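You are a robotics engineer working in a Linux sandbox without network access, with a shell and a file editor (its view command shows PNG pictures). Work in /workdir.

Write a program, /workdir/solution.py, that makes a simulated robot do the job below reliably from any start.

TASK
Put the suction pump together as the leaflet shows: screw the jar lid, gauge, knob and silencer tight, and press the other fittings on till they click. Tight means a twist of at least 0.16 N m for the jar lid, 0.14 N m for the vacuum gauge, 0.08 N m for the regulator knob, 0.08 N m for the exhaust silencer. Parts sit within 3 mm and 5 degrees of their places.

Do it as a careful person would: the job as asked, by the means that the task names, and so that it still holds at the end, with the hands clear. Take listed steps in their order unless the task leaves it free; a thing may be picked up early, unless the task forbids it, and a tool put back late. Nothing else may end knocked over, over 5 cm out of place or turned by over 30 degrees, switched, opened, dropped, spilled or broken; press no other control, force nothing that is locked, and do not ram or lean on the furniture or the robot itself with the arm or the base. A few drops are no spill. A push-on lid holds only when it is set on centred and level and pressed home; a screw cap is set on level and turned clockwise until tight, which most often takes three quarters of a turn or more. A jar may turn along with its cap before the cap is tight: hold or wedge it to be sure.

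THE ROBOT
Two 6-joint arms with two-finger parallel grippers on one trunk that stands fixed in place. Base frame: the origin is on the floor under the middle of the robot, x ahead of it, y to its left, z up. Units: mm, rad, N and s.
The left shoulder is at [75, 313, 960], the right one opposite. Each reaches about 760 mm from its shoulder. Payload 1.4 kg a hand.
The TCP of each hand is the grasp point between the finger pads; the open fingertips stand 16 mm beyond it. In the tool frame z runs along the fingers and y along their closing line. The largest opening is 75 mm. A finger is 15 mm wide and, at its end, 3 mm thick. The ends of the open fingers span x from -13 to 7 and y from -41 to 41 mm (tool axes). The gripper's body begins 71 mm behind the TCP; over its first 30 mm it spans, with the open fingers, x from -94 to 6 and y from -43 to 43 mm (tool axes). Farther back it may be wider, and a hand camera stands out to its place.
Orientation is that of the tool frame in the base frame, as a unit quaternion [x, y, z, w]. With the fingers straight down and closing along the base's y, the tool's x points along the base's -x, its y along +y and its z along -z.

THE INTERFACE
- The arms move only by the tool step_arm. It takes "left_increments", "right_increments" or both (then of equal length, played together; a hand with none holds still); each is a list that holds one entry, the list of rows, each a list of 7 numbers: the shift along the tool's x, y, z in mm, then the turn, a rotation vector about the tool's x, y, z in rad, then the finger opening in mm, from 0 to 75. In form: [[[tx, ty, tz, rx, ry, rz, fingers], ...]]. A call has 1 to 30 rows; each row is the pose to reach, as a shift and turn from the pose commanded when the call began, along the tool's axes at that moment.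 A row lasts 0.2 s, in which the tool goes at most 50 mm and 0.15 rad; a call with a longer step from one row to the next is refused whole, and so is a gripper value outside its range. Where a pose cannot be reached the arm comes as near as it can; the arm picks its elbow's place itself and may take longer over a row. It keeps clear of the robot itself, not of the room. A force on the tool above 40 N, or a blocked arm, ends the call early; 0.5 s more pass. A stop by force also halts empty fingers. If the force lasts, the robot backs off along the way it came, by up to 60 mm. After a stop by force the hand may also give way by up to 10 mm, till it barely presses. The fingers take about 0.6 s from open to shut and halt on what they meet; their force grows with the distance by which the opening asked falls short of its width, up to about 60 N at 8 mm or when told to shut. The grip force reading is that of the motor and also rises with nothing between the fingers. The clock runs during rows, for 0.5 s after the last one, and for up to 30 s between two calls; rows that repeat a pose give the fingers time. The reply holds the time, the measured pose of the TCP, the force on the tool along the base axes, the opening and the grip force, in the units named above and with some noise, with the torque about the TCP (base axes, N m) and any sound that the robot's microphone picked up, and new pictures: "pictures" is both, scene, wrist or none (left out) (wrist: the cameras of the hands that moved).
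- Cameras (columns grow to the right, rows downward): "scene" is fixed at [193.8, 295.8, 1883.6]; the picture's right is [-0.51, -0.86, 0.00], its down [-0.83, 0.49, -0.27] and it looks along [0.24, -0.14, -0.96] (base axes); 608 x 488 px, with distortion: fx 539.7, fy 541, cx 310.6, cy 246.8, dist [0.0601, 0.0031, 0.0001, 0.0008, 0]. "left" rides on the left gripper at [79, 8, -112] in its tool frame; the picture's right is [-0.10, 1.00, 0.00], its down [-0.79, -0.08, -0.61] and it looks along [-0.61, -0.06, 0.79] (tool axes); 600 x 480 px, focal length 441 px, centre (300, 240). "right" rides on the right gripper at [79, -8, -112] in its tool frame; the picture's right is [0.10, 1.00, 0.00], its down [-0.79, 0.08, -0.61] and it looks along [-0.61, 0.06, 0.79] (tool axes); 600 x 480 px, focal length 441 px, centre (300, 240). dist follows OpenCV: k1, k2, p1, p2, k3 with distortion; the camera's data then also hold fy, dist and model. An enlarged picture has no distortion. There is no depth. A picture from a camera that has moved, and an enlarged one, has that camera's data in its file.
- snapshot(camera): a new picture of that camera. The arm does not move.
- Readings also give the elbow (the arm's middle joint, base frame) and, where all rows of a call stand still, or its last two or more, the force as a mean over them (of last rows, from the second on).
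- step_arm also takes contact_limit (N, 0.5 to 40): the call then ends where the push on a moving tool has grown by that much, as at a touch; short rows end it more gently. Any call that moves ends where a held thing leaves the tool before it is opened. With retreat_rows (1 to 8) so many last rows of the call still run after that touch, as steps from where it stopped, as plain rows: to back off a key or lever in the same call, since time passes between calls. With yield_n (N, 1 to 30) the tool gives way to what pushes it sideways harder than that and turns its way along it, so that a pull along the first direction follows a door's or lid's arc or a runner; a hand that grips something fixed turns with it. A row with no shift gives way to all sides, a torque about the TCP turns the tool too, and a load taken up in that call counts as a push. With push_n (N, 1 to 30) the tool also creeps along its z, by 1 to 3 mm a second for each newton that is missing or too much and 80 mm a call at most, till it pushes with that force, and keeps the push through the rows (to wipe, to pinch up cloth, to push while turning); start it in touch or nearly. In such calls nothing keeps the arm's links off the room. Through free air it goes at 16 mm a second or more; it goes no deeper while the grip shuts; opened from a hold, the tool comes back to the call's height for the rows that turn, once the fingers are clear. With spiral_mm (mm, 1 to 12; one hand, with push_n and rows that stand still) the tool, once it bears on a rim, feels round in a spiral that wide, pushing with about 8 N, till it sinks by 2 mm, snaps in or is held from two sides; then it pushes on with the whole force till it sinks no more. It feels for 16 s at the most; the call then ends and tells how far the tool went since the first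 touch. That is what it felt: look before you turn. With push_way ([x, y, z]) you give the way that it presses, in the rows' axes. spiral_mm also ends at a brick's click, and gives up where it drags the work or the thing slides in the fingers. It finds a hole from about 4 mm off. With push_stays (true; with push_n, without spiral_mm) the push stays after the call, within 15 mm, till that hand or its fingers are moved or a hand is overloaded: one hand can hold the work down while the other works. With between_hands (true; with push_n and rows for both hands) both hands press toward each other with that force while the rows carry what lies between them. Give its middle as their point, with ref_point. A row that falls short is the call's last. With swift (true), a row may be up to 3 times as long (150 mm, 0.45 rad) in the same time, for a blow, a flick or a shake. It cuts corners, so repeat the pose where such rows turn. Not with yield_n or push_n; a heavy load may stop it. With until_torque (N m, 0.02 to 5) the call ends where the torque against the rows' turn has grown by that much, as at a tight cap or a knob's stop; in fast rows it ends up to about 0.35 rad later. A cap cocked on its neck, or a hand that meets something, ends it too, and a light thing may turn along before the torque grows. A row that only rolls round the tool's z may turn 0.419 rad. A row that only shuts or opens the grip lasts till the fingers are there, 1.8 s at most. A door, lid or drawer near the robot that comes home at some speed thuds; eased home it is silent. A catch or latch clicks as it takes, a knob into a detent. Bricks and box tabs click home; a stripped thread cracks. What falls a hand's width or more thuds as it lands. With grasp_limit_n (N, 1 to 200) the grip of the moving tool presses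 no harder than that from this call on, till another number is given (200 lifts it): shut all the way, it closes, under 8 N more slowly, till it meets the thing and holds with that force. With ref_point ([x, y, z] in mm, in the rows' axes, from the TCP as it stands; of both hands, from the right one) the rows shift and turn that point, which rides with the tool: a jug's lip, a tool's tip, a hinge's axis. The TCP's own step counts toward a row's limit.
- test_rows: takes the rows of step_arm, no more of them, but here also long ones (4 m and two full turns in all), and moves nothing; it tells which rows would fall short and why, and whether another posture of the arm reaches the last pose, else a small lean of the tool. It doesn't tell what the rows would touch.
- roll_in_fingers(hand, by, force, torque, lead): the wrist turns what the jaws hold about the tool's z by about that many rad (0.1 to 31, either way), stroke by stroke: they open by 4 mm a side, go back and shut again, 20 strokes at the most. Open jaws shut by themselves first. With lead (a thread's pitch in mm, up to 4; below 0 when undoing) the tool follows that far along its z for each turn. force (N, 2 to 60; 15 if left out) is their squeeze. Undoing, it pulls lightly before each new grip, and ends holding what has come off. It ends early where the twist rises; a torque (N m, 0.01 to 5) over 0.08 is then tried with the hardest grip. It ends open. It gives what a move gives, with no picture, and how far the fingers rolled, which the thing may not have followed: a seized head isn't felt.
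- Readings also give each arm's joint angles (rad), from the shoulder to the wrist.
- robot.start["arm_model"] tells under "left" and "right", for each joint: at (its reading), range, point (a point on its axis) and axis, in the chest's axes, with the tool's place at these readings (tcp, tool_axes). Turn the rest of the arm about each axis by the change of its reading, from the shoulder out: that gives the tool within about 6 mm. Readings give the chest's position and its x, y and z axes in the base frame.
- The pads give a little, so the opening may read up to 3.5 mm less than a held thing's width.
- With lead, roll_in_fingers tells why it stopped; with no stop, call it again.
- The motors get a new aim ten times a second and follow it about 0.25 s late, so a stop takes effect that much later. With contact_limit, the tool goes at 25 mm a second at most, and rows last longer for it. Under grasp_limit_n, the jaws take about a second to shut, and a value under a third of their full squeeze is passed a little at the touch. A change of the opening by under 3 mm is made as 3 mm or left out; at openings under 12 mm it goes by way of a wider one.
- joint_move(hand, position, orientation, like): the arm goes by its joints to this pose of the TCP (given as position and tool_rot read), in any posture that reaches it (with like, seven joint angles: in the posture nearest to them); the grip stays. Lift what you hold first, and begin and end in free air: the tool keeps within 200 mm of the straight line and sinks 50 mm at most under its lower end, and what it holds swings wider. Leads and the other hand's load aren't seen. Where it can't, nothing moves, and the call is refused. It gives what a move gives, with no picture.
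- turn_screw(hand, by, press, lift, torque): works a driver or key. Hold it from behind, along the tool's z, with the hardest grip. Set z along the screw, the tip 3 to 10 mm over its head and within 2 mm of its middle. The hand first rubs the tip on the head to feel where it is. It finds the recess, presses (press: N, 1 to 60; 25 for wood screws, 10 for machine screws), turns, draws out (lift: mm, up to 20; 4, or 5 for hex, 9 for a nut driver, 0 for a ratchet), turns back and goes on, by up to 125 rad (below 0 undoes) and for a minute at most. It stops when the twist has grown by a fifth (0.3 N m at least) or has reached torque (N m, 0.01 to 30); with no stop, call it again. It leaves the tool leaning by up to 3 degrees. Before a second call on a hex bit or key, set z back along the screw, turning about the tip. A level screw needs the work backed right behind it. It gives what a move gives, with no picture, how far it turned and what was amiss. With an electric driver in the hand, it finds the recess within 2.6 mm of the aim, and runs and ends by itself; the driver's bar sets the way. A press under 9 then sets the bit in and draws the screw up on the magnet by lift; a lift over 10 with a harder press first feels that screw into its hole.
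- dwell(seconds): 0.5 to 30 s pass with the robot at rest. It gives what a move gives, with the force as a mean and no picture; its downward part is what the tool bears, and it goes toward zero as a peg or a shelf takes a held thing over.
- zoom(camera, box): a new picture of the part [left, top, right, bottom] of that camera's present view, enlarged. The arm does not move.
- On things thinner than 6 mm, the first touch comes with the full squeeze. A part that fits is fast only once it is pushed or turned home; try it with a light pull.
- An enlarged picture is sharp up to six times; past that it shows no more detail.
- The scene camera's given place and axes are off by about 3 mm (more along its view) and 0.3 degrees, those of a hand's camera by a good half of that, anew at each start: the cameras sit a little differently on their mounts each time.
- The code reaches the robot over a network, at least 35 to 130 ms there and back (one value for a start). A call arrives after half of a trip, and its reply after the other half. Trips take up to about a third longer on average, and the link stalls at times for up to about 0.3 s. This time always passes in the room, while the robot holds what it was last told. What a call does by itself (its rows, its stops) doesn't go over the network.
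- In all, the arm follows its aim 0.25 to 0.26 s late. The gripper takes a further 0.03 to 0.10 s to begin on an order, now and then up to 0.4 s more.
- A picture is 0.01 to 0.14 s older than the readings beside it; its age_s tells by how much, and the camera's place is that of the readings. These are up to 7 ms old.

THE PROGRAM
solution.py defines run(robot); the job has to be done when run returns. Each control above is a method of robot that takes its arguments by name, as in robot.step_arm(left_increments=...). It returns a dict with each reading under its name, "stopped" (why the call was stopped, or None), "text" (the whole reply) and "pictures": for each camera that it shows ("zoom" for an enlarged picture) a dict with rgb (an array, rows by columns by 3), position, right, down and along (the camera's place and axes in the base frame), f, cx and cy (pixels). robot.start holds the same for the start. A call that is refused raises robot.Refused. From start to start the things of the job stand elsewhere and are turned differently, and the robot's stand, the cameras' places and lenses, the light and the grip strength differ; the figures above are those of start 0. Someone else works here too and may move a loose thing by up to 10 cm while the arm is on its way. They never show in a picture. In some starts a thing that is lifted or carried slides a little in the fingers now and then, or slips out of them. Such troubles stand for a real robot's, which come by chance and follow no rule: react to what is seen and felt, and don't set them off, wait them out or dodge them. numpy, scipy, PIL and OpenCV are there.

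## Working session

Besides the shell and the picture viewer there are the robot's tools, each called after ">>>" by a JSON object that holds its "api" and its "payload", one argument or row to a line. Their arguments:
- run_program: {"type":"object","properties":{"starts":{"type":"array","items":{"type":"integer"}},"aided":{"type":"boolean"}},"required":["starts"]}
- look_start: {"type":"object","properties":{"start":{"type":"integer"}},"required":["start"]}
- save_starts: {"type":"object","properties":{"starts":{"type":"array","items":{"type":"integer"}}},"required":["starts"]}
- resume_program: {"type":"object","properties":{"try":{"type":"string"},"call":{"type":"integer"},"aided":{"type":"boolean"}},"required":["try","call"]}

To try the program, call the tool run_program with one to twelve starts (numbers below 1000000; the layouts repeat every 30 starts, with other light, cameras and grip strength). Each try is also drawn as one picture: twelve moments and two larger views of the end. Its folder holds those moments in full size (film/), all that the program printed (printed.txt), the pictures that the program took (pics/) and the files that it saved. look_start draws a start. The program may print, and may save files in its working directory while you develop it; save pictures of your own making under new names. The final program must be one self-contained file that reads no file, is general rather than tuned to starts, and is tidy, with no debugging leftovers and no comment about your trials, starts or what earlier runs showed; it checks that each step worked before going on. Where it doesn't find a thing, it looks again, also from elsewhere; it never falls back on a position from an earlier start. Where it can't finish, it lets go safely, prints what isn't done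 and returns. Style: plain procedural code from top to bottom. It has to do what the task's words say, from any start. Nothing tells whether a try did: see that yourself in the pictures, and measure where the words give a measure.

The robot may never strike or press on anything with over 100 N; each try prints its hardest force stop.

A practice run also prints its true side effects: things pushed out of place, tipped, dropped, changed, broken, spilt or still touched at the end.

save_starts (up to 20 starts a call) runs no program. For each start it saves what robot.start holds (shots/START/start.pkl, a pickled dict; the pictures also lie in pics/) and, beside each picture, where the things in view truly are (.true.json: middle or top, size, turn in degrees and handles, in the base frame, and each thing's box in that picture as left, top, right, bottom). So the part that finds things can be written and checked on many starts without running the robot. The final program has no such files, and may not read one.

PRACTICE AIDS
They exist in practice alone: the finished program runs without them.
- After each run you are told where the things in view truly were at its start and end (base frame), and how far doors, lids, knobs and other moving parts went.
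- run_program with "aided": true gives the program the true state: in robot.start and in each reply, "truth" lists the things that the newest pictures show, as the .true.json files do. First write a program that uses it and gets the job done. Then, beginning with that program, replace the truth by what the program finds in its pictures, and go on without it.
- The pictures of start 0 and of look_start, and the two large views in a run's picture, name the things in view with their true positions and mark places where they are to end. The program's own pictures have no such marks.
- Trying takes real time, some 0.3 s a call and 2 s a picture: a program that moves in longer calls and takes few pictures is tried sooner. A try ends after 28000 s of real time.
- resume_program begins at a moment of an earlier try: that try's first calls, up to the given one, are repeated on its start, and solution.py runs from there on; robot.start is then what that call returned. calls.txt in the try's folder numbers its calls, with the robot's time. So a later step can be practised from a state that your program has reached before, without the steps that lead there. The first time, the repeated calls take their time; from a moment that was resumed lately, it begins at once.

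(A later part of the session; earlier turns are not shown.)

```bash
cd /workdir && cat src/b2_colours.py | head -50; cat src/c_vision.py
```

```text
# For each colour class, in logarithms: red over green, blue over green and brightness, then the spreads of these.
COLOURS = np.array([
    (-0.005, 0.000, 4.45, 0.008, 0.007, 0.28),  # bare
    (-0.310, 0.040, 4.15, 0.050, 0.012, 0.30),  # teal
    (0.030, -0.052, 4.50, 0.015, 0.014, 0.35),  # cream
    (-0.020, 0.030, 3.45, 0.025, 0.025, 0.30),  # dark
    (-0.390, 0.420, 3.85, 0.125, 0.075, 0.40),  # blue
    (0.240, -0.750, 4.05, 0.040, 0.170, 0.40),  # brass
    (0.023, 0.006, 4.65, 0.010, 0.008, 0.38),  # white
    (-0.055, 0.050, 4.00, 0.025, 0.011, 0.28),  # grey
    (-0.070, 0.058, 4.38, 0.035, 0.011, 0.17),  # glass
    (0.920, -0.080, 3.90, 0.160, 0.040, 0.30),  # red
    (0.570, -0.510, 4.10, 0.080, 0.080, 0.28),  # orange
    (0.170, -0.850, 4.13, 0.050, 0.220, 0.40),  # yellow
    (-0.570, -0.360, 3.80, 0.110, 0.075, 0.36),  # green
    (0.130, 0.400, 4.05, 0.065, 0.060, 0.28),  # purple
    (-0.180, 0.110, 4.42, 0.030, 0.018, 0.32),  # sky
    (0.300, -0.700, 4.00, 0.060, 0.170, 0.35),  # bronze
    (-0.020, 0.020, 4.30, 0.050, 0.030, 0.50),  # steel
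    (-0.010, 0.010, 3.40, 0.025, 0.020, 0.27),  # black
    (-0.120, 0.025, 3.65, 0.080, 0.022, 0.35),  # case
])

# ---------------------------------------------------------------- what is known about the scene

world = {}
arms = {}

# Each arm's calibration: its joints' offsets, play and sag, the camera's place on the hand, the arm's on the trunk.
OFFSET, PLAY, SAG, MOUNT, ROOT = (slice(6 * k, 6 * k + 6) for k in range(5))
CALIBRATION_SPREAD = np.array([0.006, 0.015, 0.02, 0.06, 0.04, 0.06] + [0.002] * 6 + [1e-6, 0.003, 0.004, 0.012, 0.012, 0.003]
                              + [2.5] * 3 + [0.003] * 3 + [12, 6, 4, 0.005, 0.012, 1e-6])
JOINT_SPREAD = np.array([0.003, 0.002, 0.002, 0.003, 0.003, 0.004])


def root_error(hand):
    root = pose(None, shoulder(hand))
    return nudged(root, arms[hand]["calibration"][ROOT]) @ inverse(root)


def mount(hand):
    return nudged(CAMERA_MOUNT[hand], arms[hand]["calibration"][MOUNT])


def weight_levers(hand, q):
    """The lever of the gripper's weight about each joint, in metres."""
    T, hinges, axes = chain(hand, q)
    return -np.cross(axes, hinges[5] + 60 * T[:3, 2] - hinges)[:, 2] / 1000


def joint_error(state):
    """True less read joint angles, for an arm as it stands or as it stood for a picture."""
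    calibration = arms[state["hand"]]["calibration"]
    return calibration[OFFSET] + calibration[PLAY] * state["lag"] + calibration[SAG] * state["levers"] + state["error"]


def tool_pose(state):
    return root_error(state["hand"]) @ forward(state["hand"], state["q"] + joint_error(state))


def camera_pose(state):
    return tool_pose(state) @ mount(state["hand"])


def put(name, T, parent=None):
    """Notes a thing's pose in the base frame, or in the frame of the hand or thing that carries it."""
    world["things"][name] = {"pose": T, "parent": parent}


def parent_of(name):
    return world["things"][name]["parent"] if name in world["things"] else None


def pose_of(name, view=None):
    if name is None:
        return np.eye(4)
    if name in HANDS:
        return tool_pose(view if view is not None and view["hand"] == name else arms[name])
    return pose_of(parent_of(name), view) @ world["things"][name]["pose"]


def middle_of(name):
    return apply(pose_of(name), SHAPES[name]["middle"])


def pass_to(name, parent):
    put(name, inverse(pose_of(parent)) @ pose_of(name), parent)


def floor_height(points):
    """The height of the table, tray floor or pump under each point."""
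    height = np.full(np.shape(points)[:-1], TABLE_Z)
    for name, k in (("jar tray", 0), ("jar tray", 3), ("fittings tray", 0), ("pump", 0), ("pump", 1)):
        if name in world["things"]:
            box = SHAPES[name]["bulk"][k]
            over = (np.abs(apply(inverse(pose_of(name)), points) - box[:3])[..., :2] < box[3:5]).all(-1)
            height = np.where(over, TABLE_Z + box[2] + box[5], height)
    return height


# ---------------------------------------------------------------- pictures and outlines


def colour_features(rgb):
    logs = np.log(rgb + 12)
    return np.stack([logs[..., 0] - logs[..., 1], logs[..., 2] - logs[..., 1], logs.mean(-1)], -1)


def likeness(features, colour, slack):
    """How well balanced pixel colours suit a colour class, from 0 to 1."""
    model = COLOURS[colour].astype(np.float32)
    return 1 / (1 + (((features - model[..., :3]) ** 2 / (model[..., 3:] ** 2 + slack ** 2)).sum(-1) / 9) ** 2)


def project(view, points):
    return points[..., :2] / np.maximum(points[..., 2:], 1) * view["f"] + view["c"]


def sample(layer, uv, outside=0):
    """Values of a picture-sized layer at the nearest pixels."""
    u, v = np.rint(uv[..., 0]).astype(int), np.rint(uv[..., 1]).astype(int)
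    rows, columns = layer.shape[:2]
    inside = (u >= 3) & (v >= 3) & (u < columns - 3) & (v < rows - 3)
    return np.where(inside, layer[np.clip(v, 0, rows - 1), np.clip(u, 0, columns - 1)], outside)


def make_view(hand, picture):
    arm = arms[hand]
    view = {key: np.copy(arm[key]) for key in ("q", "lag", "levers")}
    view.update(hand=hand, error=np.zeros(6), f=picture["f"], c=np.array([picture["cx"], picture["cy"]]) - 0.5,
                fingers=hand_shape(max(arm["opening"], 0)),
                image=cv2.GaussianBlur(picture["rgb"].astype(np.float32), (0, 0), 0.7) * arm["gain"])
    hidden = np.zeros(view["image"].shape[:2], np.uint8)
    for quad in project(view, apply(inverse(mount(hand)), view["fingers"]["quads"])):
        cv2.fillPoly(hidden, [np.rint(quad).astype(np.int32)], 1)
    view["clear"] = cv2.dilate(hidden, np.ones((9, 9), np.uint8)) == 0
    return view


def copies(views):
    """The views again, for a fit that is to leave their cameras' places as they are."""
    return [{**view, "error": view["error"].copy()} for view in views]


def balance_colours(hand, views):
    """Scales a camera's colours so that the lit table reads as a neutral 100."""
    grid = np.stack(np.meshgrid(np.arange(320, 720, 8), np.arange(-500, 600, 8), [TABLE_Z]), -1).reshape(-1, 3)
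    pixels = []
    for view in views:
        uv = project(view, apply(inverse(camera_pose(view)), grid))
        u, v = np.rint(uv[sample(view["clear"], uv, False)]).astype(int).T
        pixels.append(view["image"][v, u])
    pixels = np.concatenate(pixels)
    features = colour_features(pixels)
    kept = (np.abs(features[:, :2]).max(1) < 0.28) & (features[:, 2] > np.percentile(features[:, 2], 40))
    for reach in (0.1, 0.06, 0.04):
        kept &= np.linalg.norm(features[:, :2] - np.median(features[kept, :2], 0), axis=1) < reach
    gain = (100 / np.percentile(pixels[kept], 60, axis=0)).astype(np.float32)
    arms[hand]["gain"] = arms[hand]["gain"] * gain
    for view in views:
        view["image"] *= gain


def solids_in(view, without=()):
    """The known things as (shape, pose) in a view's camera frame."""
    to_camera = inverse(camera_pose(view))
    return [(SHAPES[name], to_camera @ pose_of(name, view)) for name in world["things"] if name not in without]


def cast(solids, rays):
    """Depth, colour class and surface normal of what each ray meets first; near ties go to the first solid."""
    depth, colour, normal = np.full(len(rays), 1e9), np.full(len(rays), BARE), np.zeros((len(rays), 3))
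    directions = unit(rays)
    for number, (solid, T) in enumerate(solids):
        near = np.flatnonzero(np.linalg.norm(np.cross(directions, apply(T, solid["middle"])), axis=1) < solid["radius"])
        if not len(near):
            continue
        quads, normals = apply(T, solid["quads"]), solid["normals"] @ T[:3, :3].T
        planes = (normals * quads[:, 0]).sum(1)
        for first, last in solid["groups"]:
            corners, chosen = quads[first:last].reshape(-1, 3), near
            if corners[:, 2].min() > 5:
                flat = corners[:, :2] / corners[:, 2:]
                chosen = near[((rays[near, :2] >= flat.min(0)) & (rays[near, :2] <= flat.max(0))).all(1)]
            if not len(chosen):
                continue
            faces = first + np.flatnonzero(planes[first:last] < 0)
            sides = np.cross(quads[faces], np.roll(quads[faces], -1, 1))
            within = rays[chosen] @ sides[:, 0].T <= 1e-9
            for k in (1, 2, 3):
                within &= rays[chosen] @ sides[:, k].T <= 1e-9
            ray, face = np.nonzero(within)
            ray, face = chosen[ray], faces[face]
            reach = planes[face] / ((normals[face] * rays[ray]).sum(1) - 1e-12) + 2.5 * (number > 0)
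            order = np.argsort(-reach)
            order = order[(reach[order] > 5) & (reach[order] < depth[ray[order]])]
            ray, face = ray[order], face[order]
            depth[ray], colour[ray], normal[ray] = reach[order], solid["colour"][face], normals[face]
    return depth, colour, normal


def outline(view, solid, T, others, spacing=3.0, masked=True):
    """Points on the visible edges of a shape at pose T in the camera frame, with the colours on their two sides."""
    facing = ((inverse(T)[:3, 3] - solid["quads"][:, 0]) * solid["normals"]).sum(1) > 0
    first, second = facing[solid["faces"]].T
    a, b = apply(T, solid["a"]), apply(T, solid["b"])
    edge = np.flatnonzero(((first != second) | (first & second & solid["sharp"])) & (a[:, 2] > 20) & (b[:, 2] > 20))
    along = project(view, b[edge]) - project(view, a[edge])
    spans = np.minimum(np.linalg.norm(along, axis=1), 1500) + 1e-9
    ends = np.cumsum(spans)
    marks = np.arange(spacing / 2, spans.sum() - 1e-6, spacing)
    k = np.searchsorted(ends, marks)
    edge, share = edge[k], 1 - (ends[k] - marks) / spans[k]
    points = a[edge] + (b[edge] - a[edge]) * share[:, None]
    line = {"edge": edge, "share": share, "points": points, "uv": project(view, points),
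            "out": unit(along[k, ::-1] * (-1, 1)) * np.where(first[edge], 1, -1)[:, None],
            "face": np.where(first[edge], solid["faces"][edge, 0], solid["faces"][edge, 1])}
    kept = sample(view["clear"] | (not masked), line["uv"], False)
    line = {key: value[kept] for key, value in line.items()}
    rays = line["points"] / line["points"][:, 2:]
    rays[:, :2] += line["out"] * 1e-5
    depth, line["outer"], normal = cast([(solid, T)] + others, rays)
    line["inner"] = solid["colour"][line["face"]]
    up = camera_pose(view)[2, :3]
    slope = np.where(depth < 1e9, normal @ up, 1) - solid["normals"][line["face"]] @ T[:3, :3].T @ up
    kept = (depth > line["points"][:, 2] - 0.5) & ((line["inner"] != line["outer"]) | (np.abs(slope) > 0.5))
    return {key: value[kept] for key, value in line.items()}


def edge_candidates(view, line, reach):
    """Offsets of picture edges across each outline point, weighted by contrast and by the colours beside them."""
    steps = np.arange(-reach - 3, reach + 4)
    profile = 0
    for aside in (-1.3, 0, 1.3):
        uv = (line["uv"] + aside * line["out"][:, ::-1] * (1, -1))[:, None] + line["out"][:, None] * steps[:, None]
        profile = profile + cv2.remap(view["image"], uv.astype(np.float32), None, cv2.INTER_LINEAR,
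                                      borderMode=cv2.BORDER_REPLICATE) / 3
    slope = np.linalg.norm(profile[:, 3:-1] - profile[:, 1:-3], axis=2)
    before, here, after = slope[:, :-2], slope[:, 1:-1], slope[:, 2:]
    peak = (here >= before) & (here > after)
    offsets = steps[3:-3] + np.where(peak, (before - after) / (2 * (before + after - 2 * here) - 1e-9), 0)
    contrast = here / (profile[:, 3:-3].mean(2) + 20)
    features = colour_features(profile)
    inner, outer = (likeness(features, line[side][:, None], 0.025) for side in ("inner", "outer"))
    suits = np.maximum(inner[:, :-6], inner[:, 1:-5]) * (0.3 + 0.7 * np.maximum(outer[:, 5:-1], outer[:, 6:]))
    return offsets, peak * suits * contrast ** 3 / (contrast ** 3 + 0.11 ** 3)


# ---------------------------------------------------------------- fitting shapes to pictures

RESTING = (100, 100, 0.3, 0.004, 0.004, 1.0)
LEANING = (10, 10, 2, 0.04, 0.04, 0.3)
STANDING = (30, 30, 0.05, 0.0002, 0.0002, 0.1)
SETTLED = (2.0, 2.0, 0.05, 0.0002, 0.0002, 0.015)
FIXED = (0.01, 0.01, 0.01, 0.0001, 0.0001, 0.0001)
NARROW, MEDIUM, WIDE = (3, 1.6, 1), (9, 5, 3, 1.6, 1), (24, 15, 9, 5, 3, 1.6, 1)


def leverage(points, pulls, axes, origin):
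    """How the edge offsets change with a shift along given axes and a turn about them at an origin."""
    return np.c_[pulls @ axes, np.cross(points - origin, pulls) @ axes]


def sensitivities(view, name, line, calibrate):
    """For each unknown that moves this outline in this view, how it does so."""
    hand, camera, inside = view["hand"], camera_pose(view), line["points"]
    pulls = np.c_[line["out"], -(line["out"] * inside[:, :2]).sum(1) / inside[:, 2]] * view["f"] / inside[:, 2:]
    points, pulls = apply(camera, inside), pulls @ camera[:3, :3].T
    effects = {}
    while name in world["things"]:
        effects[name] = leverage(points, pulls, pose_of(parent_of(name), view)[:3, :3],
                                 apply(pose_of(name, view), SHAPES[name]["middle"]))
        name = parent_of(name)
    _, hinges, axes = chain(hand, view["q"] + joint_error(view))
    joints = -(np.cross(points[:, None] - apply(root_error(hand), hinges), pulls[:, None]) * axes).sum(2) * (name != hand)
    effects[id(view["error"])] = joints
    if calibrate:
        effects[hand] = np.c_[joints, joints * view["lag"], joints * view["levers"],
                              -leverage(points, pulls, tool_pose(view)[:3, :3], camera[:3, 3]),
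                              -leverage(points, pulls, np.eye(3), shoulder(hand)) * (name != hand)]
    return effects


def fit(views, spreads, blurs=MEDIUM, calibrate=False, steady=False):
    """Moves the named things, each within its spread, and the cameras until outlines and pictures agree.

    Returns for each thing the share of its outline that the pictures bear out, and the number of points in view.
    """
    if not views:
        return {name: (0, 0) for name in spreads}
    priors = {**spreads, **{id(view["error"]): JOINT_SPREAD / (8 if steady else 1) for view in views}}
    values = {**{name: np.zeros(6) for name in spreads}, **{id(view["error"]): view["error"] for view in views}}
    if calibrate:
        priors.update({hand: CALIBRATION_SPREAD for hand in HANDS})
        values.update({hand: arms[hand]["calibration"] for hand in HANDS})
    ends = np.cumsum([len(spread) for spread in priors.values()])
    slots = {key: np.arange(end - len(priors[key]), end) for key, end in zip(priors, ends)}
    stiffness = 1 / np.concatenate(list(priors.values())) ** 2
    begun = {name: world["things"][name]["pose"] @ pose(None, SHAPES[name]["middle"]) for name in spreads}
    origin = np.concatenate([values[key] for key in priors]) * steady
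    support = {}
    for blur in blurs:
        blocks = []
        for view in views:
            to_camera = inverse(camera_pose(view))
            lines = {name: outline(view, SHAPES[name], to_camera @ pose_of(name, view), solids_in(view, [name]),
                                   3 if name in PARTS else 5 + blur / 2) for name in spreads}
            if calibrate:
                line = outline(view, view["fingers"], inverse(mount(view["hand"])), [], 8, masked=False)
                tips = (apply(mount(view["hand"]), line["points"])[:, 2] > -30) & (line["outer"] != BLACK)
                lines[view["hand"]] = {key: value[tips] for key, value in line.items()}
            for name, line in lines.items():
                if len(line["uv"]) > 3:
                    effects = {key: effect for key, effect in sensitivities(view, name, line, calibrate).items() if key in slots}
                    blocks.append((name, np.concatenate([slots[key] for key in effects]), np.hstack(list(effects.values())),
                                   *edge_candidates(view, line, int(2.2 * blur + 2))))
        present, step = np.concatenate([values[key] for key in priors]) - origin, np.zeros(ends[-1])
        for _ in range(5):
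            normal, right = np.diag(stiffness), -stiffness * present
            support = {name: [np.zeros(0)] for name in priors}
            for name, slot, effect, offsets, weights in blocks:
                pull = weights * np.exp(-0.5 * ((offsets - (effect @ step[slot])[:, None]) / blur) ** 2)
                total = pull.sum(1) + 1e-9
                trust = total / (total + 0.2) / (1 + 0.5 * blur ** 2)
                normal[np.ix_(slot, slot)] += effect.T @ (effect * trust[:, None])
                right[slot] += effect.T @ (trust * (pull * offsets).sum(1) / total)
                support[name].append(pull.max(1))
            step = np.linalg.solve(normal, right)
        for key, slot in slots.items():
            values[key] += step[slot]
        for name, T in begun.items():
            world["things"][name]["pose"] = nudged(T, values[name]) @ pose(None, -SHAPES[name]["middle"])
    support = {name: np.concatenate(support[name]) for name in spreads}
    return {name: (borne.sum() / (len(borne) + 3), len(borne)) for name, borne in support.items()}


# ---------------------------------------------------------------- searching for things


def unclaimed(view, without):
    """The pixels that neither the fingers nor known things cover."""
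    mask = view["clear"].astype(np.uint8)
    for solid, T in solids_in(view, without):
        for first, last in solid["groups"]:
            corners = apply(T, solid["quads"][first:last, 0])
            if corners[:, 2].min() > 20:
                cv2.fillConvexPoly(mask, cv2.convexHull(np.rint(project(view, corners)).astype(np.int32)), 0)
    return mask


def evidence(view, name):
    """For each colour of a thing, a picture that is positive where it shows, negative where not and 0 where hidden."""
    features = colour_features(cv2.GaussianBlur(view["image"], (0, 0), 1.2))
    open_to_view = unclaimed(view, TRAYS + (name,))
    ground = {colour: likeness(features, colour, 0.004) for colour in (BARE, TEAL)}
    layers = {}
    for colour in set(SHAPES[name]["colour"]):
        own = likeness(features, colour, 0.004)
        rival = sum(value for other, value in ground.items() if other != colour)
        layers[colour] = (own / (own + rival + 0.2) - 0.42) * open_to_view
    return layers


def work_area(points, border):
    """Whether points lie among the trays and the pump, or within a border beside or behind them."""
    corners = np.concatenate([apply(pose_of(name), SHAPES[name]["corners"]) for name in LANDMARKS])[:, :2]
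    ways = circle(1, 48)[:, :2]
    limits = (corners @ ways.T).max(0) + border * np.clip(1.2 + ways[:, 0], 0, 1)
    inside = (points[..., :2] @ ways.T < limits).all(-1)
    if "leaflet" in world["things"]:
        local = apply(inverse(pose_of("leaflet")), points)
        inside &= (np.abs(local[..., 0]) > 215) | (local[..., 1] < -100)
    return inside


def resting_pose(name, R, place):
    """A thing's pose when it lies turned by R with its middle over a place."""
    solid = SHAPES[name]
    floor = floor_height(np.r_[place[:2], 0]) if name in PARTS else TABLE_Z
    return pose(R, np.r_[place[:2] - (R @ solid["middle"])[:2], floor - (solid["corners"] @ R[2]).min()])


def coverage(view, layers, name, T, shifts):
    """For each shift of a thing from pose T, how much more its colours show within its outline than around it."""
    solid, to_camera = SHAPES[name], inverse(camera_pose(view))
    middle = apply(to_camera @ T, solid["middle"])
    span = np.linspace(-1.1, 1.1, 19) * solid["radius"] / middle[2]
    rays = np.stack(np.meshgrid(span, span, [0]), -1).reshape(-1, 3) + middle / middle[2]
    depth, colour, _ = cast([(solid, to_camera @ T)], rays)
    around = colour == BARE
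    uv = project(view, rays * np.where(around, middle[2], depth)[:, None] + (shifts @ to_camera[:3, :3].T)[:, None])
    within = sum(sample(layer, uv[:, colour == c]).sum(1) for c, layer in layers.items())
    return within - 0.5 * (~around).sum() * sample(layers[KINDS[name]["colour"]], uv[:, around][:, ::3]).mean(1)


def best_views(views, point, count):
    """The nearest views in which a point is not behind the fingers."""
    seen = [(view, apply(inverse(camera_pose(view)), point)) for view in views]
    seen = [(view, inside) for view, inside in seen if inside[2] > 50 and sample(view["clear"], project(view, inside), False)]
    return [view for view, inside in sorted(seen, key=lambda item: length(item[1]))[:count]]


def guesses(name, views):
    """Likely poses of a thing, best first, from where its colours lie in the views."""
    solid, kind = SHAPES[name], KINDS[name]
    layers = {id(view): evidence(view, name) for view in views}
    cells = np.stack(np.meshgrid(np.arange(130, 900, 5.0), np.arange(-620, 760, 5.0), [0]), -1)[:, :, 0]
    floor, allowed = (floor_height(cells), work_area(cells, 130)) if name in PARTS else (TABLE_Z, 1)
    span = np.linspace(-1, 1, 13) * (6 + 0.4 * solid["radius"])
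    shifts = np.stack(np.meshgrid(span, span, [0]), -1).reshape(-1, 3)
    found = []
    for R in kind["rests"]:
        core = R @ solid["quads"][solid["colour"] == kind["colour"]].mean((0, 1))
        cells[..., 2] = floor + core[2] - (solid["corners"] @ R[2]).min()
        votes = [sample(layers[id(view)][kind["colour"]], project(view, apply(inverse(camera_pose(view)), cells)))
                 for view in views]
        votes = (np.sum(votes, 0) - 0.4) / (np.count_nonzero(votes, 0) + 1)
        spot, around = (cv2.GaussianBlur(np.maximum(votes + 0.25, 0) ** 2, (0, 0), solid["radius"] / k) for k in (14, 5))
        votes = (spot - 0.7 * around) * allowed
        period = 2 * np.pi if R[2, 2] < 0.999 else kind["period"]
        yaws = np.linspace(0, period, int(period * min(solid["radius"], 70) / 12) + 1, endpoint=False)
        for _ in range(5 if kind["colour"] == WHITE else 3):
            if votes.max() < 0.002:
                break
            peak = cells.reshape(-1, 3)[votes.argmax()].copy()
            votes[(np.linalg.norm((cells - peak)[..., :2], axis=2) < solid["radius"] + 10) | (votes < votes.max() / 8)] = 0
            near = best_views(views, peak, 4 if name in PARTS else 12)
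            trials = [resting_pose(name, rot_z(yaw) @ R, peak - rot_z(yaw) @ (core - R @ solid["middle"])) for yaw in yaws]
            scores = np.array([sum((coverage(view, layers[id(view)], name, T, shifts) for view in near), np.zeros(len(shifts)))
                               for T in trials]) / (len(near) + 1)
            best = scores.max(1)
            tops = np.flatnonzero((best >= np.roll(best, 1)) & (best >= np.roll(best, -1)) & (best > 0))
            found += [(best[k], shifted(trials[k], shifts[scores[k].argmax()])) for k in tops[np.argsort(-best[tops])[:2]]]
    return [T for score, T in sorted(found, key=lambda item: -item[0]) if score > 0.25 * max(score for score, _ in found)]


def locate(name, views):
    """Fits a loose part from about the right pose; it leans only if that fits better. Returns how well it fits."""
    views = copies(best_views(views, middle_of(name), 4))
    share, count = fit(views, {name: RESTING}, steady=True)[name]
    resting = pose_of(name)
    leaning = fit(views, {name: LEANING}, NARROW, steady=True)[name][0] if len(views) > 1 and share > 0.15 else 0
    if leaning < share + 0.06 and not (name in ("pipe", "handle") and leaning > share):
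        put(name, resting)
    return max(share, leaning) * count / (count + 10)


def find(name, views):
    """Searches the views for a loose part and notes where it is. Returns whether it was found."""
    world["things"].pop(name, None)
    results = []
    for T in guesses(name, views)[:12]:
        put(name, T)
        share = locate(name, views)
        if clearance(np.c_[[middle_of(name)], 0], TRAYS + (name,)) > 7:
            results.append((share, pose_of(name)))
        del world["things"][name]
        if len(results) > 2 and max(share for share, _ in results) > KINDS[name]["proof"] + 0.15:
            break
    share, T = max(results, key=lambda item: item[0], default=(0, None))
    world["debug"] = [(round(float(s), 2), round(float(np.degrees(tilt(T)))), T[:2, 3].round().tolist()) for s, T in results]
    if share > KINDS[name]["proof"]:
        put(name, T)
    return name in world["things"]
```

```bash
cd /workdir && cat src/d_motion.py
```

```text
# ---------------------------------------------------------------- reach and clearance

TRUNK = np.array([block(75, 215, 0, 1150, corner=40)])


class Setback(Exception):
    """A step didn't go as planned."""


def true_joints(hand):
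    return arms[hand]["q"] + joint_error(arms[hand])


def joints_at(hand, T):
    """The true joint angles for a tool pose or a stack of them."""
    return joints_for(hand, inverse(root_error(hand)) @ T)


def joint_room(hand, q):
    """How far true joint angles stay from the limits and from a stretched elbow; negative if out of reach."""
    read = q - arms[hand]["calibration"][OFFSET]
    return np.nan_to_num(np.minimum(read - JOINT_LOW - (0, 0, 0.35, 0, 0, 0), JOINT_HIGH - read).min(-1) - 0.03, nan=-1)


def finger_balls():
    """Balls (x, y, z, radius) that fill the finger on the +y side when the hand is shut."""
    sections, balls = np.array(FINGER), []
    for z in (14.5, 11, 7, 2, -4, -11, -19, -28, -38, -49, -58):
        front, back, inner, outer = (np.interp(z, sections[:, 0], sections[:, k]) for k in (1, 2, 3, 4))
        r = max((outer - inner) / 2 + 0.3, 1.5)
        count = int((front - back - 2 * r) / (4 + r)) + 2
        balls += [(x, inner + r, z, r) for x in np.linspace(back + r - 2, front - r, count)]
    return np.array(balls)


FINGER_BALLS = finger_balls()
BODY_BALLS = np.array([(x, y, -79, 14) for x in np.linspace(-88, -5, 5) for y in np.linspace(-32, 32, 4)]
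                      + [(-44, 0, z, 34) for z in (-112, -140, -166)] + [(x, 0, -118, 16) for x in (0, 22, 44, 62)]
                      + [(86, y, -121, 21) for y in (-7, 7)], float)


def hand_balls(opening):
    finger = FINGER_BALLS + (0, opening / 2, 0, 0)
    return np.vstack([finger, finger * (1, -1, 1, 1), BODY_BALLS])


def part_balls(name, T):
    """Points on the skin of a part at pose T, as balls of no size."""
    solid = SHAPES[name]
    skin = np.vstack([solid["a"] + (solid["b"] - solid["a"]) * share for share in np.linspace(0, 1, 10)])
    skin = skin[np.unique(np.rint(skin / max(5, solid["radius"] / 6)), axis=0, return_index=True)[1]]
    return np.c_[apply(T, skin), np.zeros(len(skin))]


def carried(T, balls):
    points = apply(T, balls[:, :3])
    return np.concatenate([points, np.broadcast_to(balls[:, 3:], points.shape[:-1] + (1,))], -1)


def arm_balls(hand, q, at_tool):
    """Balls that fill an arm and the given balls at its tool, for true joint angles or a stack of them."""
    T, hinges, axes = chain(hand, q)
    centres = [hinges[..., k, :] + (hinges[..., k + 1, :] - hinges[..., k, :]) * share
               for k, shares in ((1, (0.5, 0.75, 1)), (2, (0.2, 0.4, 0.6, 0.8, 1))) for share in shares]
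    centres += [hinges[..., 4, :] + axes[..., 4, :] * side for side in (-45, 45)]
    links = apply(root_error(hand), np.stack(centres, -2))
    links = np.concatenate([links, np.full(links.shape[:-1] + (1,), 45.0)], -1)
    return np.concatenate([links, carried(root_error(hand) @ T, at_tool)], -2)


def bulk_distance(bulk, points):
    beyond = np.abs(points[..., None, :] - bulk[:, :3]) - bulk[:, 3:6]
    x, y, z = beyond[..., 0] + bulk[:, 6], beyond[..., 1] + bulk[:, 6], beyond[..., 2]
    flat = np.hypot(np.maximum(x, 0), np.maximum(y, 0)) + np.minimum(np.maximum(x, y), 0) - bulk[:, 6]
    return (np.hypot(np.maximum(flat, 0), np.maximum(z, 0)) + np.minimum(np.maximum(flat, z), 0)).min(-1)


def gap_to(balls, name, T, most=60.0):
    """The least distance of each set of balls from a thing at pose T, or most if that is less."""
    solid = SHAPES[name]
    local = apply(inverse(T), balls[..., :3])
    near = (np.abs(local - solid["middle"]) < solid["corners"].max(0) - solid["middle"] + most + balls[..., 3:]).all(-1)
    gaps = np.full(near.shape, float(most))
    gaps[near] = bulk_distance(solid["bulk"], local[near]) - balls[near][:, 3]
    return np.minimum(gaps.min(-1), most)


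def clearance(balls, without=(), most=60.0):
    """The least distance of each set of balls from the table and the things on it."""
    gaps = np.minimum((balls[..., 2] - balls[..., 3]).min(-1) - TABLE_Z, most)
    for name in world["things"]:
        if name not in without and parent_of(name) not in HANDS:
            gaps = np.minimum(gaps, gap_to(balls, name, pose_of(name), most))
    return gaps


def gap_between(balls, others):
    squares = (balls[..., :3] ** 2).sum(-1)[..., None] + (others[:, :3] ** 2).sum(-1) - 2 * balls[..., :3] @ others[:, :3].T
    return (np.sqrt(np.maximum(squares, 0)) - balls[..., 3:] - others[:, 3]).min((-1, -2))


def held_by(hand):
    return next((name for name in world["things"] if parent_of(name) == hand), None)


def laden_balls(hand):
    """The hand as it is, with what it holds."""
    name, balls = held_by(hand), hand_balls(max(arms[hand]["opening"], arms[hand]["grip"]))
    return np.vstack([balls, part_balls(name, world["things"][name]["pose"])]) if name else balls


def arm_clearance(hand, q):
    """Each posture's distance from things, from the trunk and from the other arm."""
    balls = arm_balls(hand, q, laden_balls(hand))
    other = arm_balls(OTHER[hand], true_joints(OTHER[hand]), laden_balls(OTHER[hand])[::2])
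    trunk = (bulk_distance(TRUNK, balls[..., 4:, :3]) - balls[..., 4:, 3]).min(-1)
    unseen = (balls[..., 2] - balls[..., 3]).min(-1) - world["unseen top"]
    return np.minimum.reduce([clearance(balls), gap_between(balls, other), trunk, unseen])


# ---------------------------------------------------------------- moving the arms

STIFFNESS = np.array([80.0, 80, 80, 10, 10, 10])
FRICTION = np.array([0.006, 0.023, 0.0155, 0.0145, 0.012, 0.011])
DROOP = np.array([0, 0.003, 0.0035, 0, 0, 0])
DRAG = np.array([0.3, 0.3, 0.3, 0.75, 0.75, 0.75])
PARKED = np.array([-0.9, -0.15, 1.8, 1.4, np.pi / 2, 0.0])


def take_in(reply):
    for hand, arm in arms.items():
        q = np.delete(reply[hand + "_joint angles"], 2)
        arm["lag"] = np.clip(arm["lag"] + (q - arm.get("q", q)) / 0.004, -1, 1)
        arm.update(q=q, levers=weight_levers(hand, q), opening=reply[hand + "_opening"],
                   force=np.array(reply.get(hand + "_mean force", reply[hand + "_wrist_force"])))
    world["heard"] += " ".join(line for line in reply["text"].splitlines() if "sound" in line)
    return reply


def rest_here(hand):
    """Makes the arm's present pose its commanded one."""
    arm = arms[hand]
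    q = np.clip(arm["q"], JOINT_LOW + 0.01, JOINT_HIGH - 0.01)
    T = forward(hand, q)
    arm.update(command=q, load=np.zeros(6))
    try:
        take_in(world["robot"].joint_move(hand=hand, position=T[:3, 3].tolist(), like=np.insert(q, 2, 0).tolist(),
                                          orientation=Rotation.from_matrix(T[:3, :3]).as_quat().tolist()))
    except world["robot"].Refused as refusal:
        print(f"The {hand} arm keeps its last command: {refusal}")


def strides(hand, path):
    """The tool's shift and turn between successive joint vectors."""
    T = forward(hand, path)
    return (np.linalg.norm(np.diff(T[:, :3, 3], axis=0), axis=1),
            np.linalg.norm(rot_vector(T[1:, :3, :3] @ np.swapaxes(T[:-1, :3, :3], 1, 2)), axis=1))


def drive(hand, commands, **options):
    """Sends the motors through joint commands, one row each unless a step is too long for that."""
    arm = arms[hand]
    path = np.vstack([arm["command"], np.clip(commands, JOINT_LOW + (0, 0, 0.3, 0, 0, 0) + 0.005, JOINT_HIGH - 0.005)])
    shifts, turns = strides(hand, path)
    counts = np.maximum(shifts / 46, turns / 0.14).astype(int) + 1
    path = np.vstack([np.linspace(a, b, n + 1)[1:] for a, b, n in zip(path, path[1:], counts)])
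    for piece in np.array_split(path, (len(path) + 29) // 30):
        steps = inverse(forward(hand, arm["command"])) @ forward(hand, piece)
        rows = np.c_[steps[:, :3, 3], rot_vector(steps[:, :3, :3]), np.full(len(steps), arm["grip"])]
        reply = take_in(world["robot"].step_arm(**{hand + "_increments": [rows.tolist()]}, **options))
        arm["command"] = piece[-1]
        if reply["stopped"]:
            rest_here(hand)
            raise Setback(f"the {hand} arm was stopped: {reply['stopped']}")


def follow(hand, path, pace=36.0, rest=1):
    """Moves along true joint angles at pace mm a row, leading each joint by its friction and drag."""
    arm = arms[hand]
    path = np.vstack([arm["q"], path - joint_error(arm)])
    if np.isnan(path).any():
        raise Setback(f"the way is out of the {hand} arm's reach")
    path = np.vstack([path[0]] + [np.linspace(a, b, 7)[1:] for a, b in zip(path, path[1:])])
    shifts, turns = strides(hand, path)
    rows = np.maximum.reduce([shifts, turns * 310, np.abs(np.diff(path, axis=0)).max(1) * 200]) / pace
    clock = np.r_[0, np.cumsum(rows + 1e-9)]
    speed = np.r_[0.5, np.ones(int(clock[-1])), 0.6, 0.2]
    times = np.r_[0, np.cumsum(speed)] / speed.sum() * clock[-1]
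    path = np.stack([np.interp(times, clock, column) for column in path.T], 1)
    rates = np.gradient(np.vstack([path, path[-1]]), axis=0)
    lead, commands = np.zeros(6), []
    for k in range(1, len(path)):
        lead = np.clip(lead + (path[k] - path[k - 1]) / 0.002, -1, 1)
        commands.append(path[k] + FRICTION * lead + DRAG * rates[k])
    drive(hand, np.array(commands + [path[-1] + FRICTION * lead] * rest) - DROOP + arm["load"])


def glide(hand, poses, pace=12.0, rest=1):
    """Moves the tool along straight lines through the poses."""
    path, here = [], tool_pose(arms[hand])
    for T in poses:
        step = difference(T, here)
        count = int(max(length(step[:3]) / 8, length(step[3:]) / 0.05)) + 1
        path += [nudged(here, step * (k + 1) / count) for k in range(count)]
        here = T
    follow(hand, joints_at(hand, np.array(path)), pace, rest)


def route(hand, goal):
    """Joint waypoints to a goal that keep 28 mm clear, or near the two ends as clear as these are."""
    start = true_joints(hand)
    ends = np.array([start, goal])
    places, gaps = forward(hand, ends)[:, :3, 3], arm_clearance(hand, ends)

    def is_free(a, b):
        path = np.linspace(a, b, int(np.abs(b - a) @ (20, 20, 16, 9, 7, 5)) + 3)
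        for part in (path[1::5], path):
            away = np.linalg.norm(forward(hand, part)[:, None, :3, 3] - places, axis=2)
            if (arm_clearance(hand, part) < np.minimum(28, (gaps - 2 + 0.2 * away).min(1))).any():
                return False
        return True

    if is_free(start, goal):
        return [goal]
    random = world["random"]
    for attempt in range(300):
        spread = 0.05 + attempt / 300
        vias = start + (goal - start) * np.array([[random.uniform(0, 0.4)], [random.uniform(0.6, 1)]])
        vias += spread * (random.normal(size=(2, 6)) * (0.4, 0.3, 0.5, 0.5, 0.3, 0.3) - (0, 1, 0, 0, 0, 0))
        vias = np.clip(vias, JOINT_LOW + 0.4, JOINT_HIGH - 0.12)
        if is_free(vias[1], goal) and is_free(start, vias[0]) and is_free(*vias):
            return [*vias, goal]
    raise Setback(f"no free way for the {hand} arm")


def travel(hand, goal, rest=2):
    """Brings an arm to true joint angles round what is in the way."""
    follow(hand, np.array(route(hand, goal)), rest=rest)


def set_grip(hand, opening, force=200):
    arms[hand]["grip"] = opening
    drive(hand, [arms[hand]["command"]] * 2, grasp_limit_n=force)


def snap(hand):
    return make_view(hand, world["robot"].snapshot(camera=hand)["pictures"][hand])


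def begin(robot):
    world.update(robot=robot, things={}, heard="", random=np.random.default_rng(0))
    world["unseen top"] = TABLE_Z + 160
    for hand in HANDS:
        arms[hand] = {"hand": hand, "calibration": np.zeros(len(CALIBRATION_SPREAD)), "gain": np.ones(3, np.float32),
                      "error": np.zeros(6), "lag": np.zeros(6), "grip": 75}
    take_in(robot.start)
    for hand in HANDS:
        rest_here(hand)
```

```bash
cd /workdir && cat src/e_survey.py src/f_plan.py
```

```text
# ---------------------------------------------------------------- looking round

# Places of the left hand (x, y, z; yaw, lean and side tilt in degrees) from which its camera scans the table.
SCAN = ((350, 340, 1040, -70, -10, 20), (350, 470, 1040, -50, -10, 20), (350, 530, 1040, -50, -20, 20),
        (500, 450, 1010, -50, -10, 20), (570, 280, 1000, -80, -10, 20), (350, 110, 1030, -100, -20, 20),
        (260, 120, 1000, -30, 0, 0), (330, 200, 1060, -15, 20, 0), (240, 150, 1000, -10, 0, 0), (370, 120, 1010, 30, 0, -10),
        (470, 130, 980, 20, 10, -10), (500, 430, 1010, 70, 10, -10), (340, 370, 1040, 110, -10, -10), (450, 450, 1010, 0, 15, 0))
SEARCH_ORDER = ("ball", "gasket", "lid", "knob", "wand", "silencer", "elbow", "pipe", "jar", "holster", "cage", "gauge", "filter",
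                "handle")


def scan(hand):
    """Pictures of the table from high up; the right arm mirrors the left one."""
    views = []
    for *place, yaw, lean, side in SCAN:
        R = rot_z(np.radians(yaw)) @ rot_y(-np.radians(lean)) @ rot_x(np.radians(side)) @ DOWN
        travel(hand, joints_for("left", pose(R, place)))
        views.append(snap(hand))
    travel(hand, PARKED, rest=0)
    balance_colours(hand, views)
    return views


def calibrate_roughly(hand, views):
    """Sets the wrist's offsets so that the trays' colour falls on the same places in all of a hand's views."""
    cells = np.stack(np.meshgrid(np.arange(150, 750, 9), np.arange(-560, 720, 9), [TABLE_Z + 8]), -1).reshape(-1, 3)
    layers = [np.where(likeness(colour_features(view["image"]), TEAL, 0.02) > 0.5, 1, -1) * view["clear"] for view in views]

    def discord(offsets):
        arms[hand]["calibration"][3:6] = offsets
        votes = np.array([sample(layer, project(view, apply(inverse(camera_pose(view)), cells)))
                          for view, layer in zip(views, layers)])
        ayes, noes = (votes > 0).sum(0), (votes < 0).sum(0)
        return (ayes * noes).sum() / (ayes * (ayes + noes - 1) + 1e-3).sum() + offsets @ offsets

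    discord(minimize(discord, np.zeros(3), method="Nelder-Mead",
                     options={"initial_simplex": 0.06 * np.eye(4, 3) - 0.015, "xatol": 0.002, "fatol": 1}).x)


def find_leaflet(views):
    """Notes where the leaflet stands facing the robot, going by the fine detail of its print."""
    face = np.stack(np.meshgrid(np.linspace(-203, 203, 22), [0], np.linspace(8, 300, 9)), -1)[0]
    face = apply(pose(rot_x(-0.61), (0, -94, TABLE_Z)), face)
    xs, ys = np.arange(300, 1300, 10), np.arange(-600, 800, 10)
    cells, votes = np.stack(np.meshgrid(xs, ys, face[0, :, 2], indexing="ij"), -1), []
    for view in views:
        shade = np.log(view["image"].mean(2) + 12)
        printed = (np.abs(shade - cv2.GaussianBlur(shade, (0, 0), 2)) > 0.025) & (shade > 3.9)
        layer = np.minimum(2 * cv2.GaussianBlur(printed.astype(np.float32), (0, 0), 6), 1) - 0.5
        votes.append(sample(layer * unclaimed(view, ()), project(view, apply(inverse(camera_pose(view)), cells))))
    votes = (np.sum(votes, 0) - 0.2) / (np.count_nonzero(votes, 0) + 1)
    trials = []
    for yaw in np.radians(np.arange(-120, -59, 3)):
        steps = np.rint(face @ rot_z(yaw).T / 10).astype(int)
        scores = sum(np.roll(votes[..., k], -step[:2], (0, 1)) for column in steps for k, step in enumerate(column))
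        i, j = np.unravel_index(scores.argmax(), scores.shape)
        trials.append((scores.max(), pose(rot_z(yaw), (xs[i], ys[j], TABLE_Z))))
    score, T = max(trials, key=lambda trial: trial[0])
    if score > 0:
        put("leaflet", T)
        fit(copies(views), {"leaflet": STANDING}, WIDE, steady=True)


def find_landmarks(views):
    """Finds the pump and the trays, and calibrates the arms on them. Returns whether the pictures bear that out."""
    world["things"].clear()
    pumps, trays = guesses("pump", views), guesses("jar tray", views)
    trays = trays[:1] + [T for T in trays if length(T[:3, 3] - trays[0][:3, 3]) > 250][:1]
    if len(trays) < 2:
        return False
    rough = {hand: arms[hand]["calibration"].copy() for hand in HANDS}
    for pump in pumps[:3]:
        for name, T in zip(LANDMARKS, [pump] + trays):
            put(name, T)
        support = fit(views, dict.fromkeys(LANDMARKS, STANDING), (40,) + WIDE, calibrate=True)
        if all(support[name][0] > KINDS[name]["proof"] for name in LANDMARKS):
            tell_trays_apart(views)
            return True
        for hand in HANDS:
            arms[hand]["calibration"] = rough[hand].copy()
    return False


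def tell_trays_apart(views):
    """Settles which tray is which, and which way round each lies, by where their sockets show."""
    places = [world["things"].pop(name)["pose"] for name in TRAYS]
    best = {}
    for k, T in enumerate(places):
        for name in TRAYS:
            trials = []
            for turned in (T, T @ pose(rot_z(np.pi))):
                put(name, turned)
                share, count = fit(copies(best_views(views, T[:3, 3], 8)), {name: FIXED}, (1,), steady=True)[name]
                trials.append(((share - 0.25) * count, turned))
            best[name, k] = max(trials, key=lambda trial: trial[0])
            del world["things"][name]
    order = max(((0, 1), (1, 0)), key=lambda order: sum(best[key][0] for key in zip(TRAYS, order)))
    for name, k in zip(TRAYS, order):
        put(name, best[name, k][1])


def viewpoint(hand, point, distances, cost):
    """The cheapest free posture in which a hand's camera sees a point past the fingers, or None."""
    yaw, lean, side, distance = world["random"].uniform((-2, -0.5, -0.6, distances[0]), (2, 0.9, 0.6, distances[1]), (1500, 4)).T
    offset = point - shoulder(hand)
    R = rot_z(np.arctan2(offset[1], offset[0]) + yaw) @ rot_y(-lean) @ rot_x(side) @ DOWN
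    sight = R @ (-0.4, 0, 0.917)
    q = joints_at(hand, pose(R, point - sight * distance[:, None] - R @ mount(hand)[:3, 3]))
    usable = np.flatnonzero((joint_room(hand, q) > 0.04) & (sight[:, 2] < -0.4))
    for k in usable[np.argsort(cost(q[usable], sight[usable]))][:80]:
        line = np.c_[point - sight[k] * np.arange(50, distance[k], 10)[:, None]]
        if arm_clearance(hand, q[k]) > 32 and clearance(np.c_[line, np.zeros(len(line))]) > 8:
            return q[k]
    return None


def look_from_elsewhere(hand, point, views, distances=(200, 380)):
    """Adds a picture of a point, taken in a posture unlike those of the views so far."""
    earlier = np.array([view["q"] for view in views if view["hand"] == hand] + [PARKED])

    def cost(q, sight):
        return 0.3 * np.linalg.norm(q - arms[hand]["q"], axis=1) - np.linalg.norm((q[:, None] - earlier) * (1, 1, 1, 2, 1.5, 0.5), axis=2).min(1)

    goal = viewpoint(hand, point, distances, cost)
    if goal is not None:
        travel(hand, goal)
        views.append(snap(hand))


def survey():
    """Calibrates the arms and finds the pump, the trays, the leaflet and the parts."""
    for hand in HANDS:
        travel(hand, PARKED, rest=0)
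    views = []
    for hand in HANDS:
        own = scan(hand)
        calibrate_roughly(hand, own)
        views += own
    if not find_landmarks(views):
        raise Setback("the pump and the trays were not found")
    find_leaflet(views)
    found = [name for name in SEARCH_ORDER if find(name, views)]
    world["unseen top"] = TABLE_Z - 60
    for hand in HANDS:
        for opening in (50, 25, 0, 75):
            arms[hand]["grip"] = opening
            look_from_elsewhere(hand, middle_of("pump") + 45 * UP, views)
    fit(views, {**dict.fromkeys(LANDMARKS, STANDING), **dict.fromkeys(found, RESTING)}, (6, 3, 1.6, 1, 1), calibrate=True)
    return views

# ---------------------------------------------------------------- how each part is held and where it goes

ANY, ACROSS = tuple(range(24)), (0, 12)
STEP = np.pi / 12
LEANS = np.radians((-150, -130, -110, -90, -70, -50, -33, -22, -11, 0, 10, 20, 30, 40, 48, 55, 63, 75, 90, 110, 130, 150))
PAD = np.array([0.0, 0, 8])


def hold(x, z, width, sides=ANY, cost=0.0, final=True):
    """A place for the pads on a part, the azimuths (in steps) that suit it, and whether the part can be fitted so."""
    return {"at": np.array([x, 0, z], float), "width": width, "sides": list(sides), "cost": cost, "final": final}


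def job(way, on, at, entry, holds, squeeze=30, stands=True):
    """How a part is fitted, on what and where, and from how far above that its seat guides it."""
    return {"way": way, "on": on, "at": np.array(at, float), "entry": entry, "holds": holds, "squeeze": squeeze, "stands": stands}


JOBS = {
    "jar": job("set", "pump", POCKET, 35, [hold(0, 70, 56, (0, 6, 12, 18)), hold(0, 94, 48, cost=1)], 25),
    "cage": job("set", "jar", (0, 0, 64), 36, [hold(0, 47.5, 24)], 25),
    "ball": job("release", "cage", (0, 0, 46), 2, [hold(0, 11, 16)], 15),
    "gasket": job("set", "cage", (0, 0, 38), 10, [hold(0, 7, 47.6)], 5),
    "lid": job("screw", "jar", (0, 0, 89), 18, [hold(0, 15, 58)]),
    "silencer": job("screw", "pump", SILENCER_STUD, 11.5, [hold(0, 30, 25), hold(0, 8, 21, final=False)]),
    "knob": job("screw", "pump", KNOB_STUD, 11.5, [hold(0, 21, 28)]),
    "gauge": job("screw", "pump", GAUGE_STUD, 11.5, [hold(0, 22, 43.6)]),
    "elbow": job("press", "lid", (0, -20.3, 26.3), 13.5, [hold(0, 17, 14, (5, 6, 7, 17, 18, 19))]),
    "filter": job("press", "pump", FILTER_PORT, 12.2, [hold(0, 41, 10.8), hold(0, 22, 44, cost=0.3)], stands=False),
    "holster": job("press", "pump", HOLSTER_SOCKET, 24.7, [hold(0, 72, 23.6), hold(0, 30, 23.6, final=False)]),
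    "pipe": job("press", "pump", (-46.3, 0, DECK + 32), 14,
                [hold(0, 41.3, 11.8, ACROSS), hold(-41.5, 10, 15.4, final=False), hold(41.5, 10, 18, final=False)]),
    "wand": job("press", "holster", (0, 0, 4), 81, [hold(0, 107, 14.8), hold(0, 77, 14.8, final=False)], stands=False),
    "handle": job("press", "pump", (45.15, 59.9, DECK), 15.1,
                  [hold(0, 57, 17.4, ACROSS), hold(-42, 26, 15.8, final=False), hold(42, 26, 15.8, final=False)], stands=False),
}


def seat_poses(name):
    """The poses, alike by symmetry, in which a part may be put on."""
    base = pose_of(JOBS[name]["on"]) @ pose(None, JOBS[name]["at"])
    period = STEP if JOBS[name]["way"] == "screw" else KINDS[name]["period"] or STEP
    return base @ pose(rot_z(np.arange(0, 6.28, period)))


def grasps_of(name):
    """Tool poses in a part's frame, by hold, lean and azimuth."""
    R = rot_z(STEP * np.arange(24)) @ rot_y(-LEANS)[:, None] @ DOWN
    return np.array([pose(R, place["at"] - R @ PAD) for place in JOBS[name]["holds"]])


def grasp_costs(name):
    """What each grasp costs in itself; infinite where it doesn't suit or the hand would meet the part."""
    grasps = grasps_of(name)
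    costs = np.full(grasps.shape[:3], np.inf)
    for k, place in enumerate(JOBS[name]["holds"]):
        balls = carried(grasps[k][:, place["sides"]], hand_balls(place["width"] + 3))
        costs[k][:, place["sides"]] = np.where(gap_to(balls, name, np.eye(4), 2) > -1, place["cost"], np.inf)
    return costs


def pose_costs(hand, T, width, without):
    """What it costs to have the tool at each pose and to back out of it; infinite where it can't."""
    backed = T @ pose(None, (0, 0, -35))
    q = joints_at(hand, T)
    room = np.minimum(joint_room(hand, q), joint_room(hand, joints_at(hand, backed)))
    low = carried(T, BODY_BALLS)
    usable = (room > 0) & ((low[..., 2] - low[..., 3]).min(-1) > TABLE_Z + 3)
    costs = np.full(room.shape, np.inf)
    if usable.any():
        T, q, balls = T[usable], q[usable], hand_balls(width + 10)
        at = arm_balls(hand, q, balls)
        grown = at + np.where(at[..., 3:] > 10, (0, 0, 0, 4), 0)
        beside = np.minimum(clearance(at + (0, 0, 9, 0), without, 14), clearance(carried(backed[usable], balls), without, 14))
        downward = np.arccos(np.clip(-T[:, 2, 2], -1, 1))
        cost = (downward ** 2 + 0.4 * (q[:, 4] - np.pi / 2) ** 2 + 0.08 * q[:, 5] ** 2 + 0.05 / (room[usable] + 0.03)
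                + 6 / np.maximum(beside, 1))
        costs[usable] = np.where((clearance(grown, without, 2) > -1.5) & (beside > 2), cost, np.inf)
    return costs


def lifting_costs(hand, T, rise):
    """Nothing where the tool can go straight up from each pose, else infinite."""
    return np.where(joint_room(hand, joints_at(hand, shifted(T, rise * UP))) > 0, 0, np.inf)


def stroke_lengths(costs):
    """For each azimuth, how many steps the tool can turn clockwise from there."""
    free = np.stack([np.roll(costs, k, -1) < np.inf for k in range(13)])
    return np.maximum(np.cumprod(free, 0).sum(0) - 1, 0)


def fitting_costs(hand, name, T, width):
    """What it costs to fit a part with the tool at poses that are listed by azimuth along the last axis."""
    work = JOBS[name]
    costs = pose_costs(hand, T, width, [name]) + lifting_costs(hand, T, work["entry"] + 12)
    if work["way"] == "screw":
        steps = stroke_lengths(costs)
        costs = np.where(steps >= 2, 0.5 * costs + 6 / np.maximum(steps, 1), np.inf)
    return costs


def seat_costs(hand, name):
    """What it costs to fit a part with each grasp."""
    grasps, seats = grasps_of(name), seat_poses(name)
    costs = np.full(grasps.shape[:3], np.inf)
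    for k, place in enumerate(JOBS[name]["holds"]):
        if place["final"]:
            costs[k] = fitting_costs(hand, name, seats[0] @ grasps[k], place["width"])
    if name == "ball":
        return np.full(costs.shape, costs.min())
    return np.min([np.roll(costs, k, -1) for k in range(0, 24, 24 // len(seats))], 0)


def pick_costs(hand, name, T):
    """What it costs to pick a part at pose T up with each grasp."""
    grasps, costs = grasps_of(name), grasp_costs(name)
    for k, place in enumerate(JOBS[name]["holds"]):
        suits = costs[k] < np.inf
        tools = T @ grasps[k][suits]
        costs[k][suits] += pose_costs(hand, tools, place["width"], [name]) + lifting_costs(hand, tools, 50)
    return costs
```

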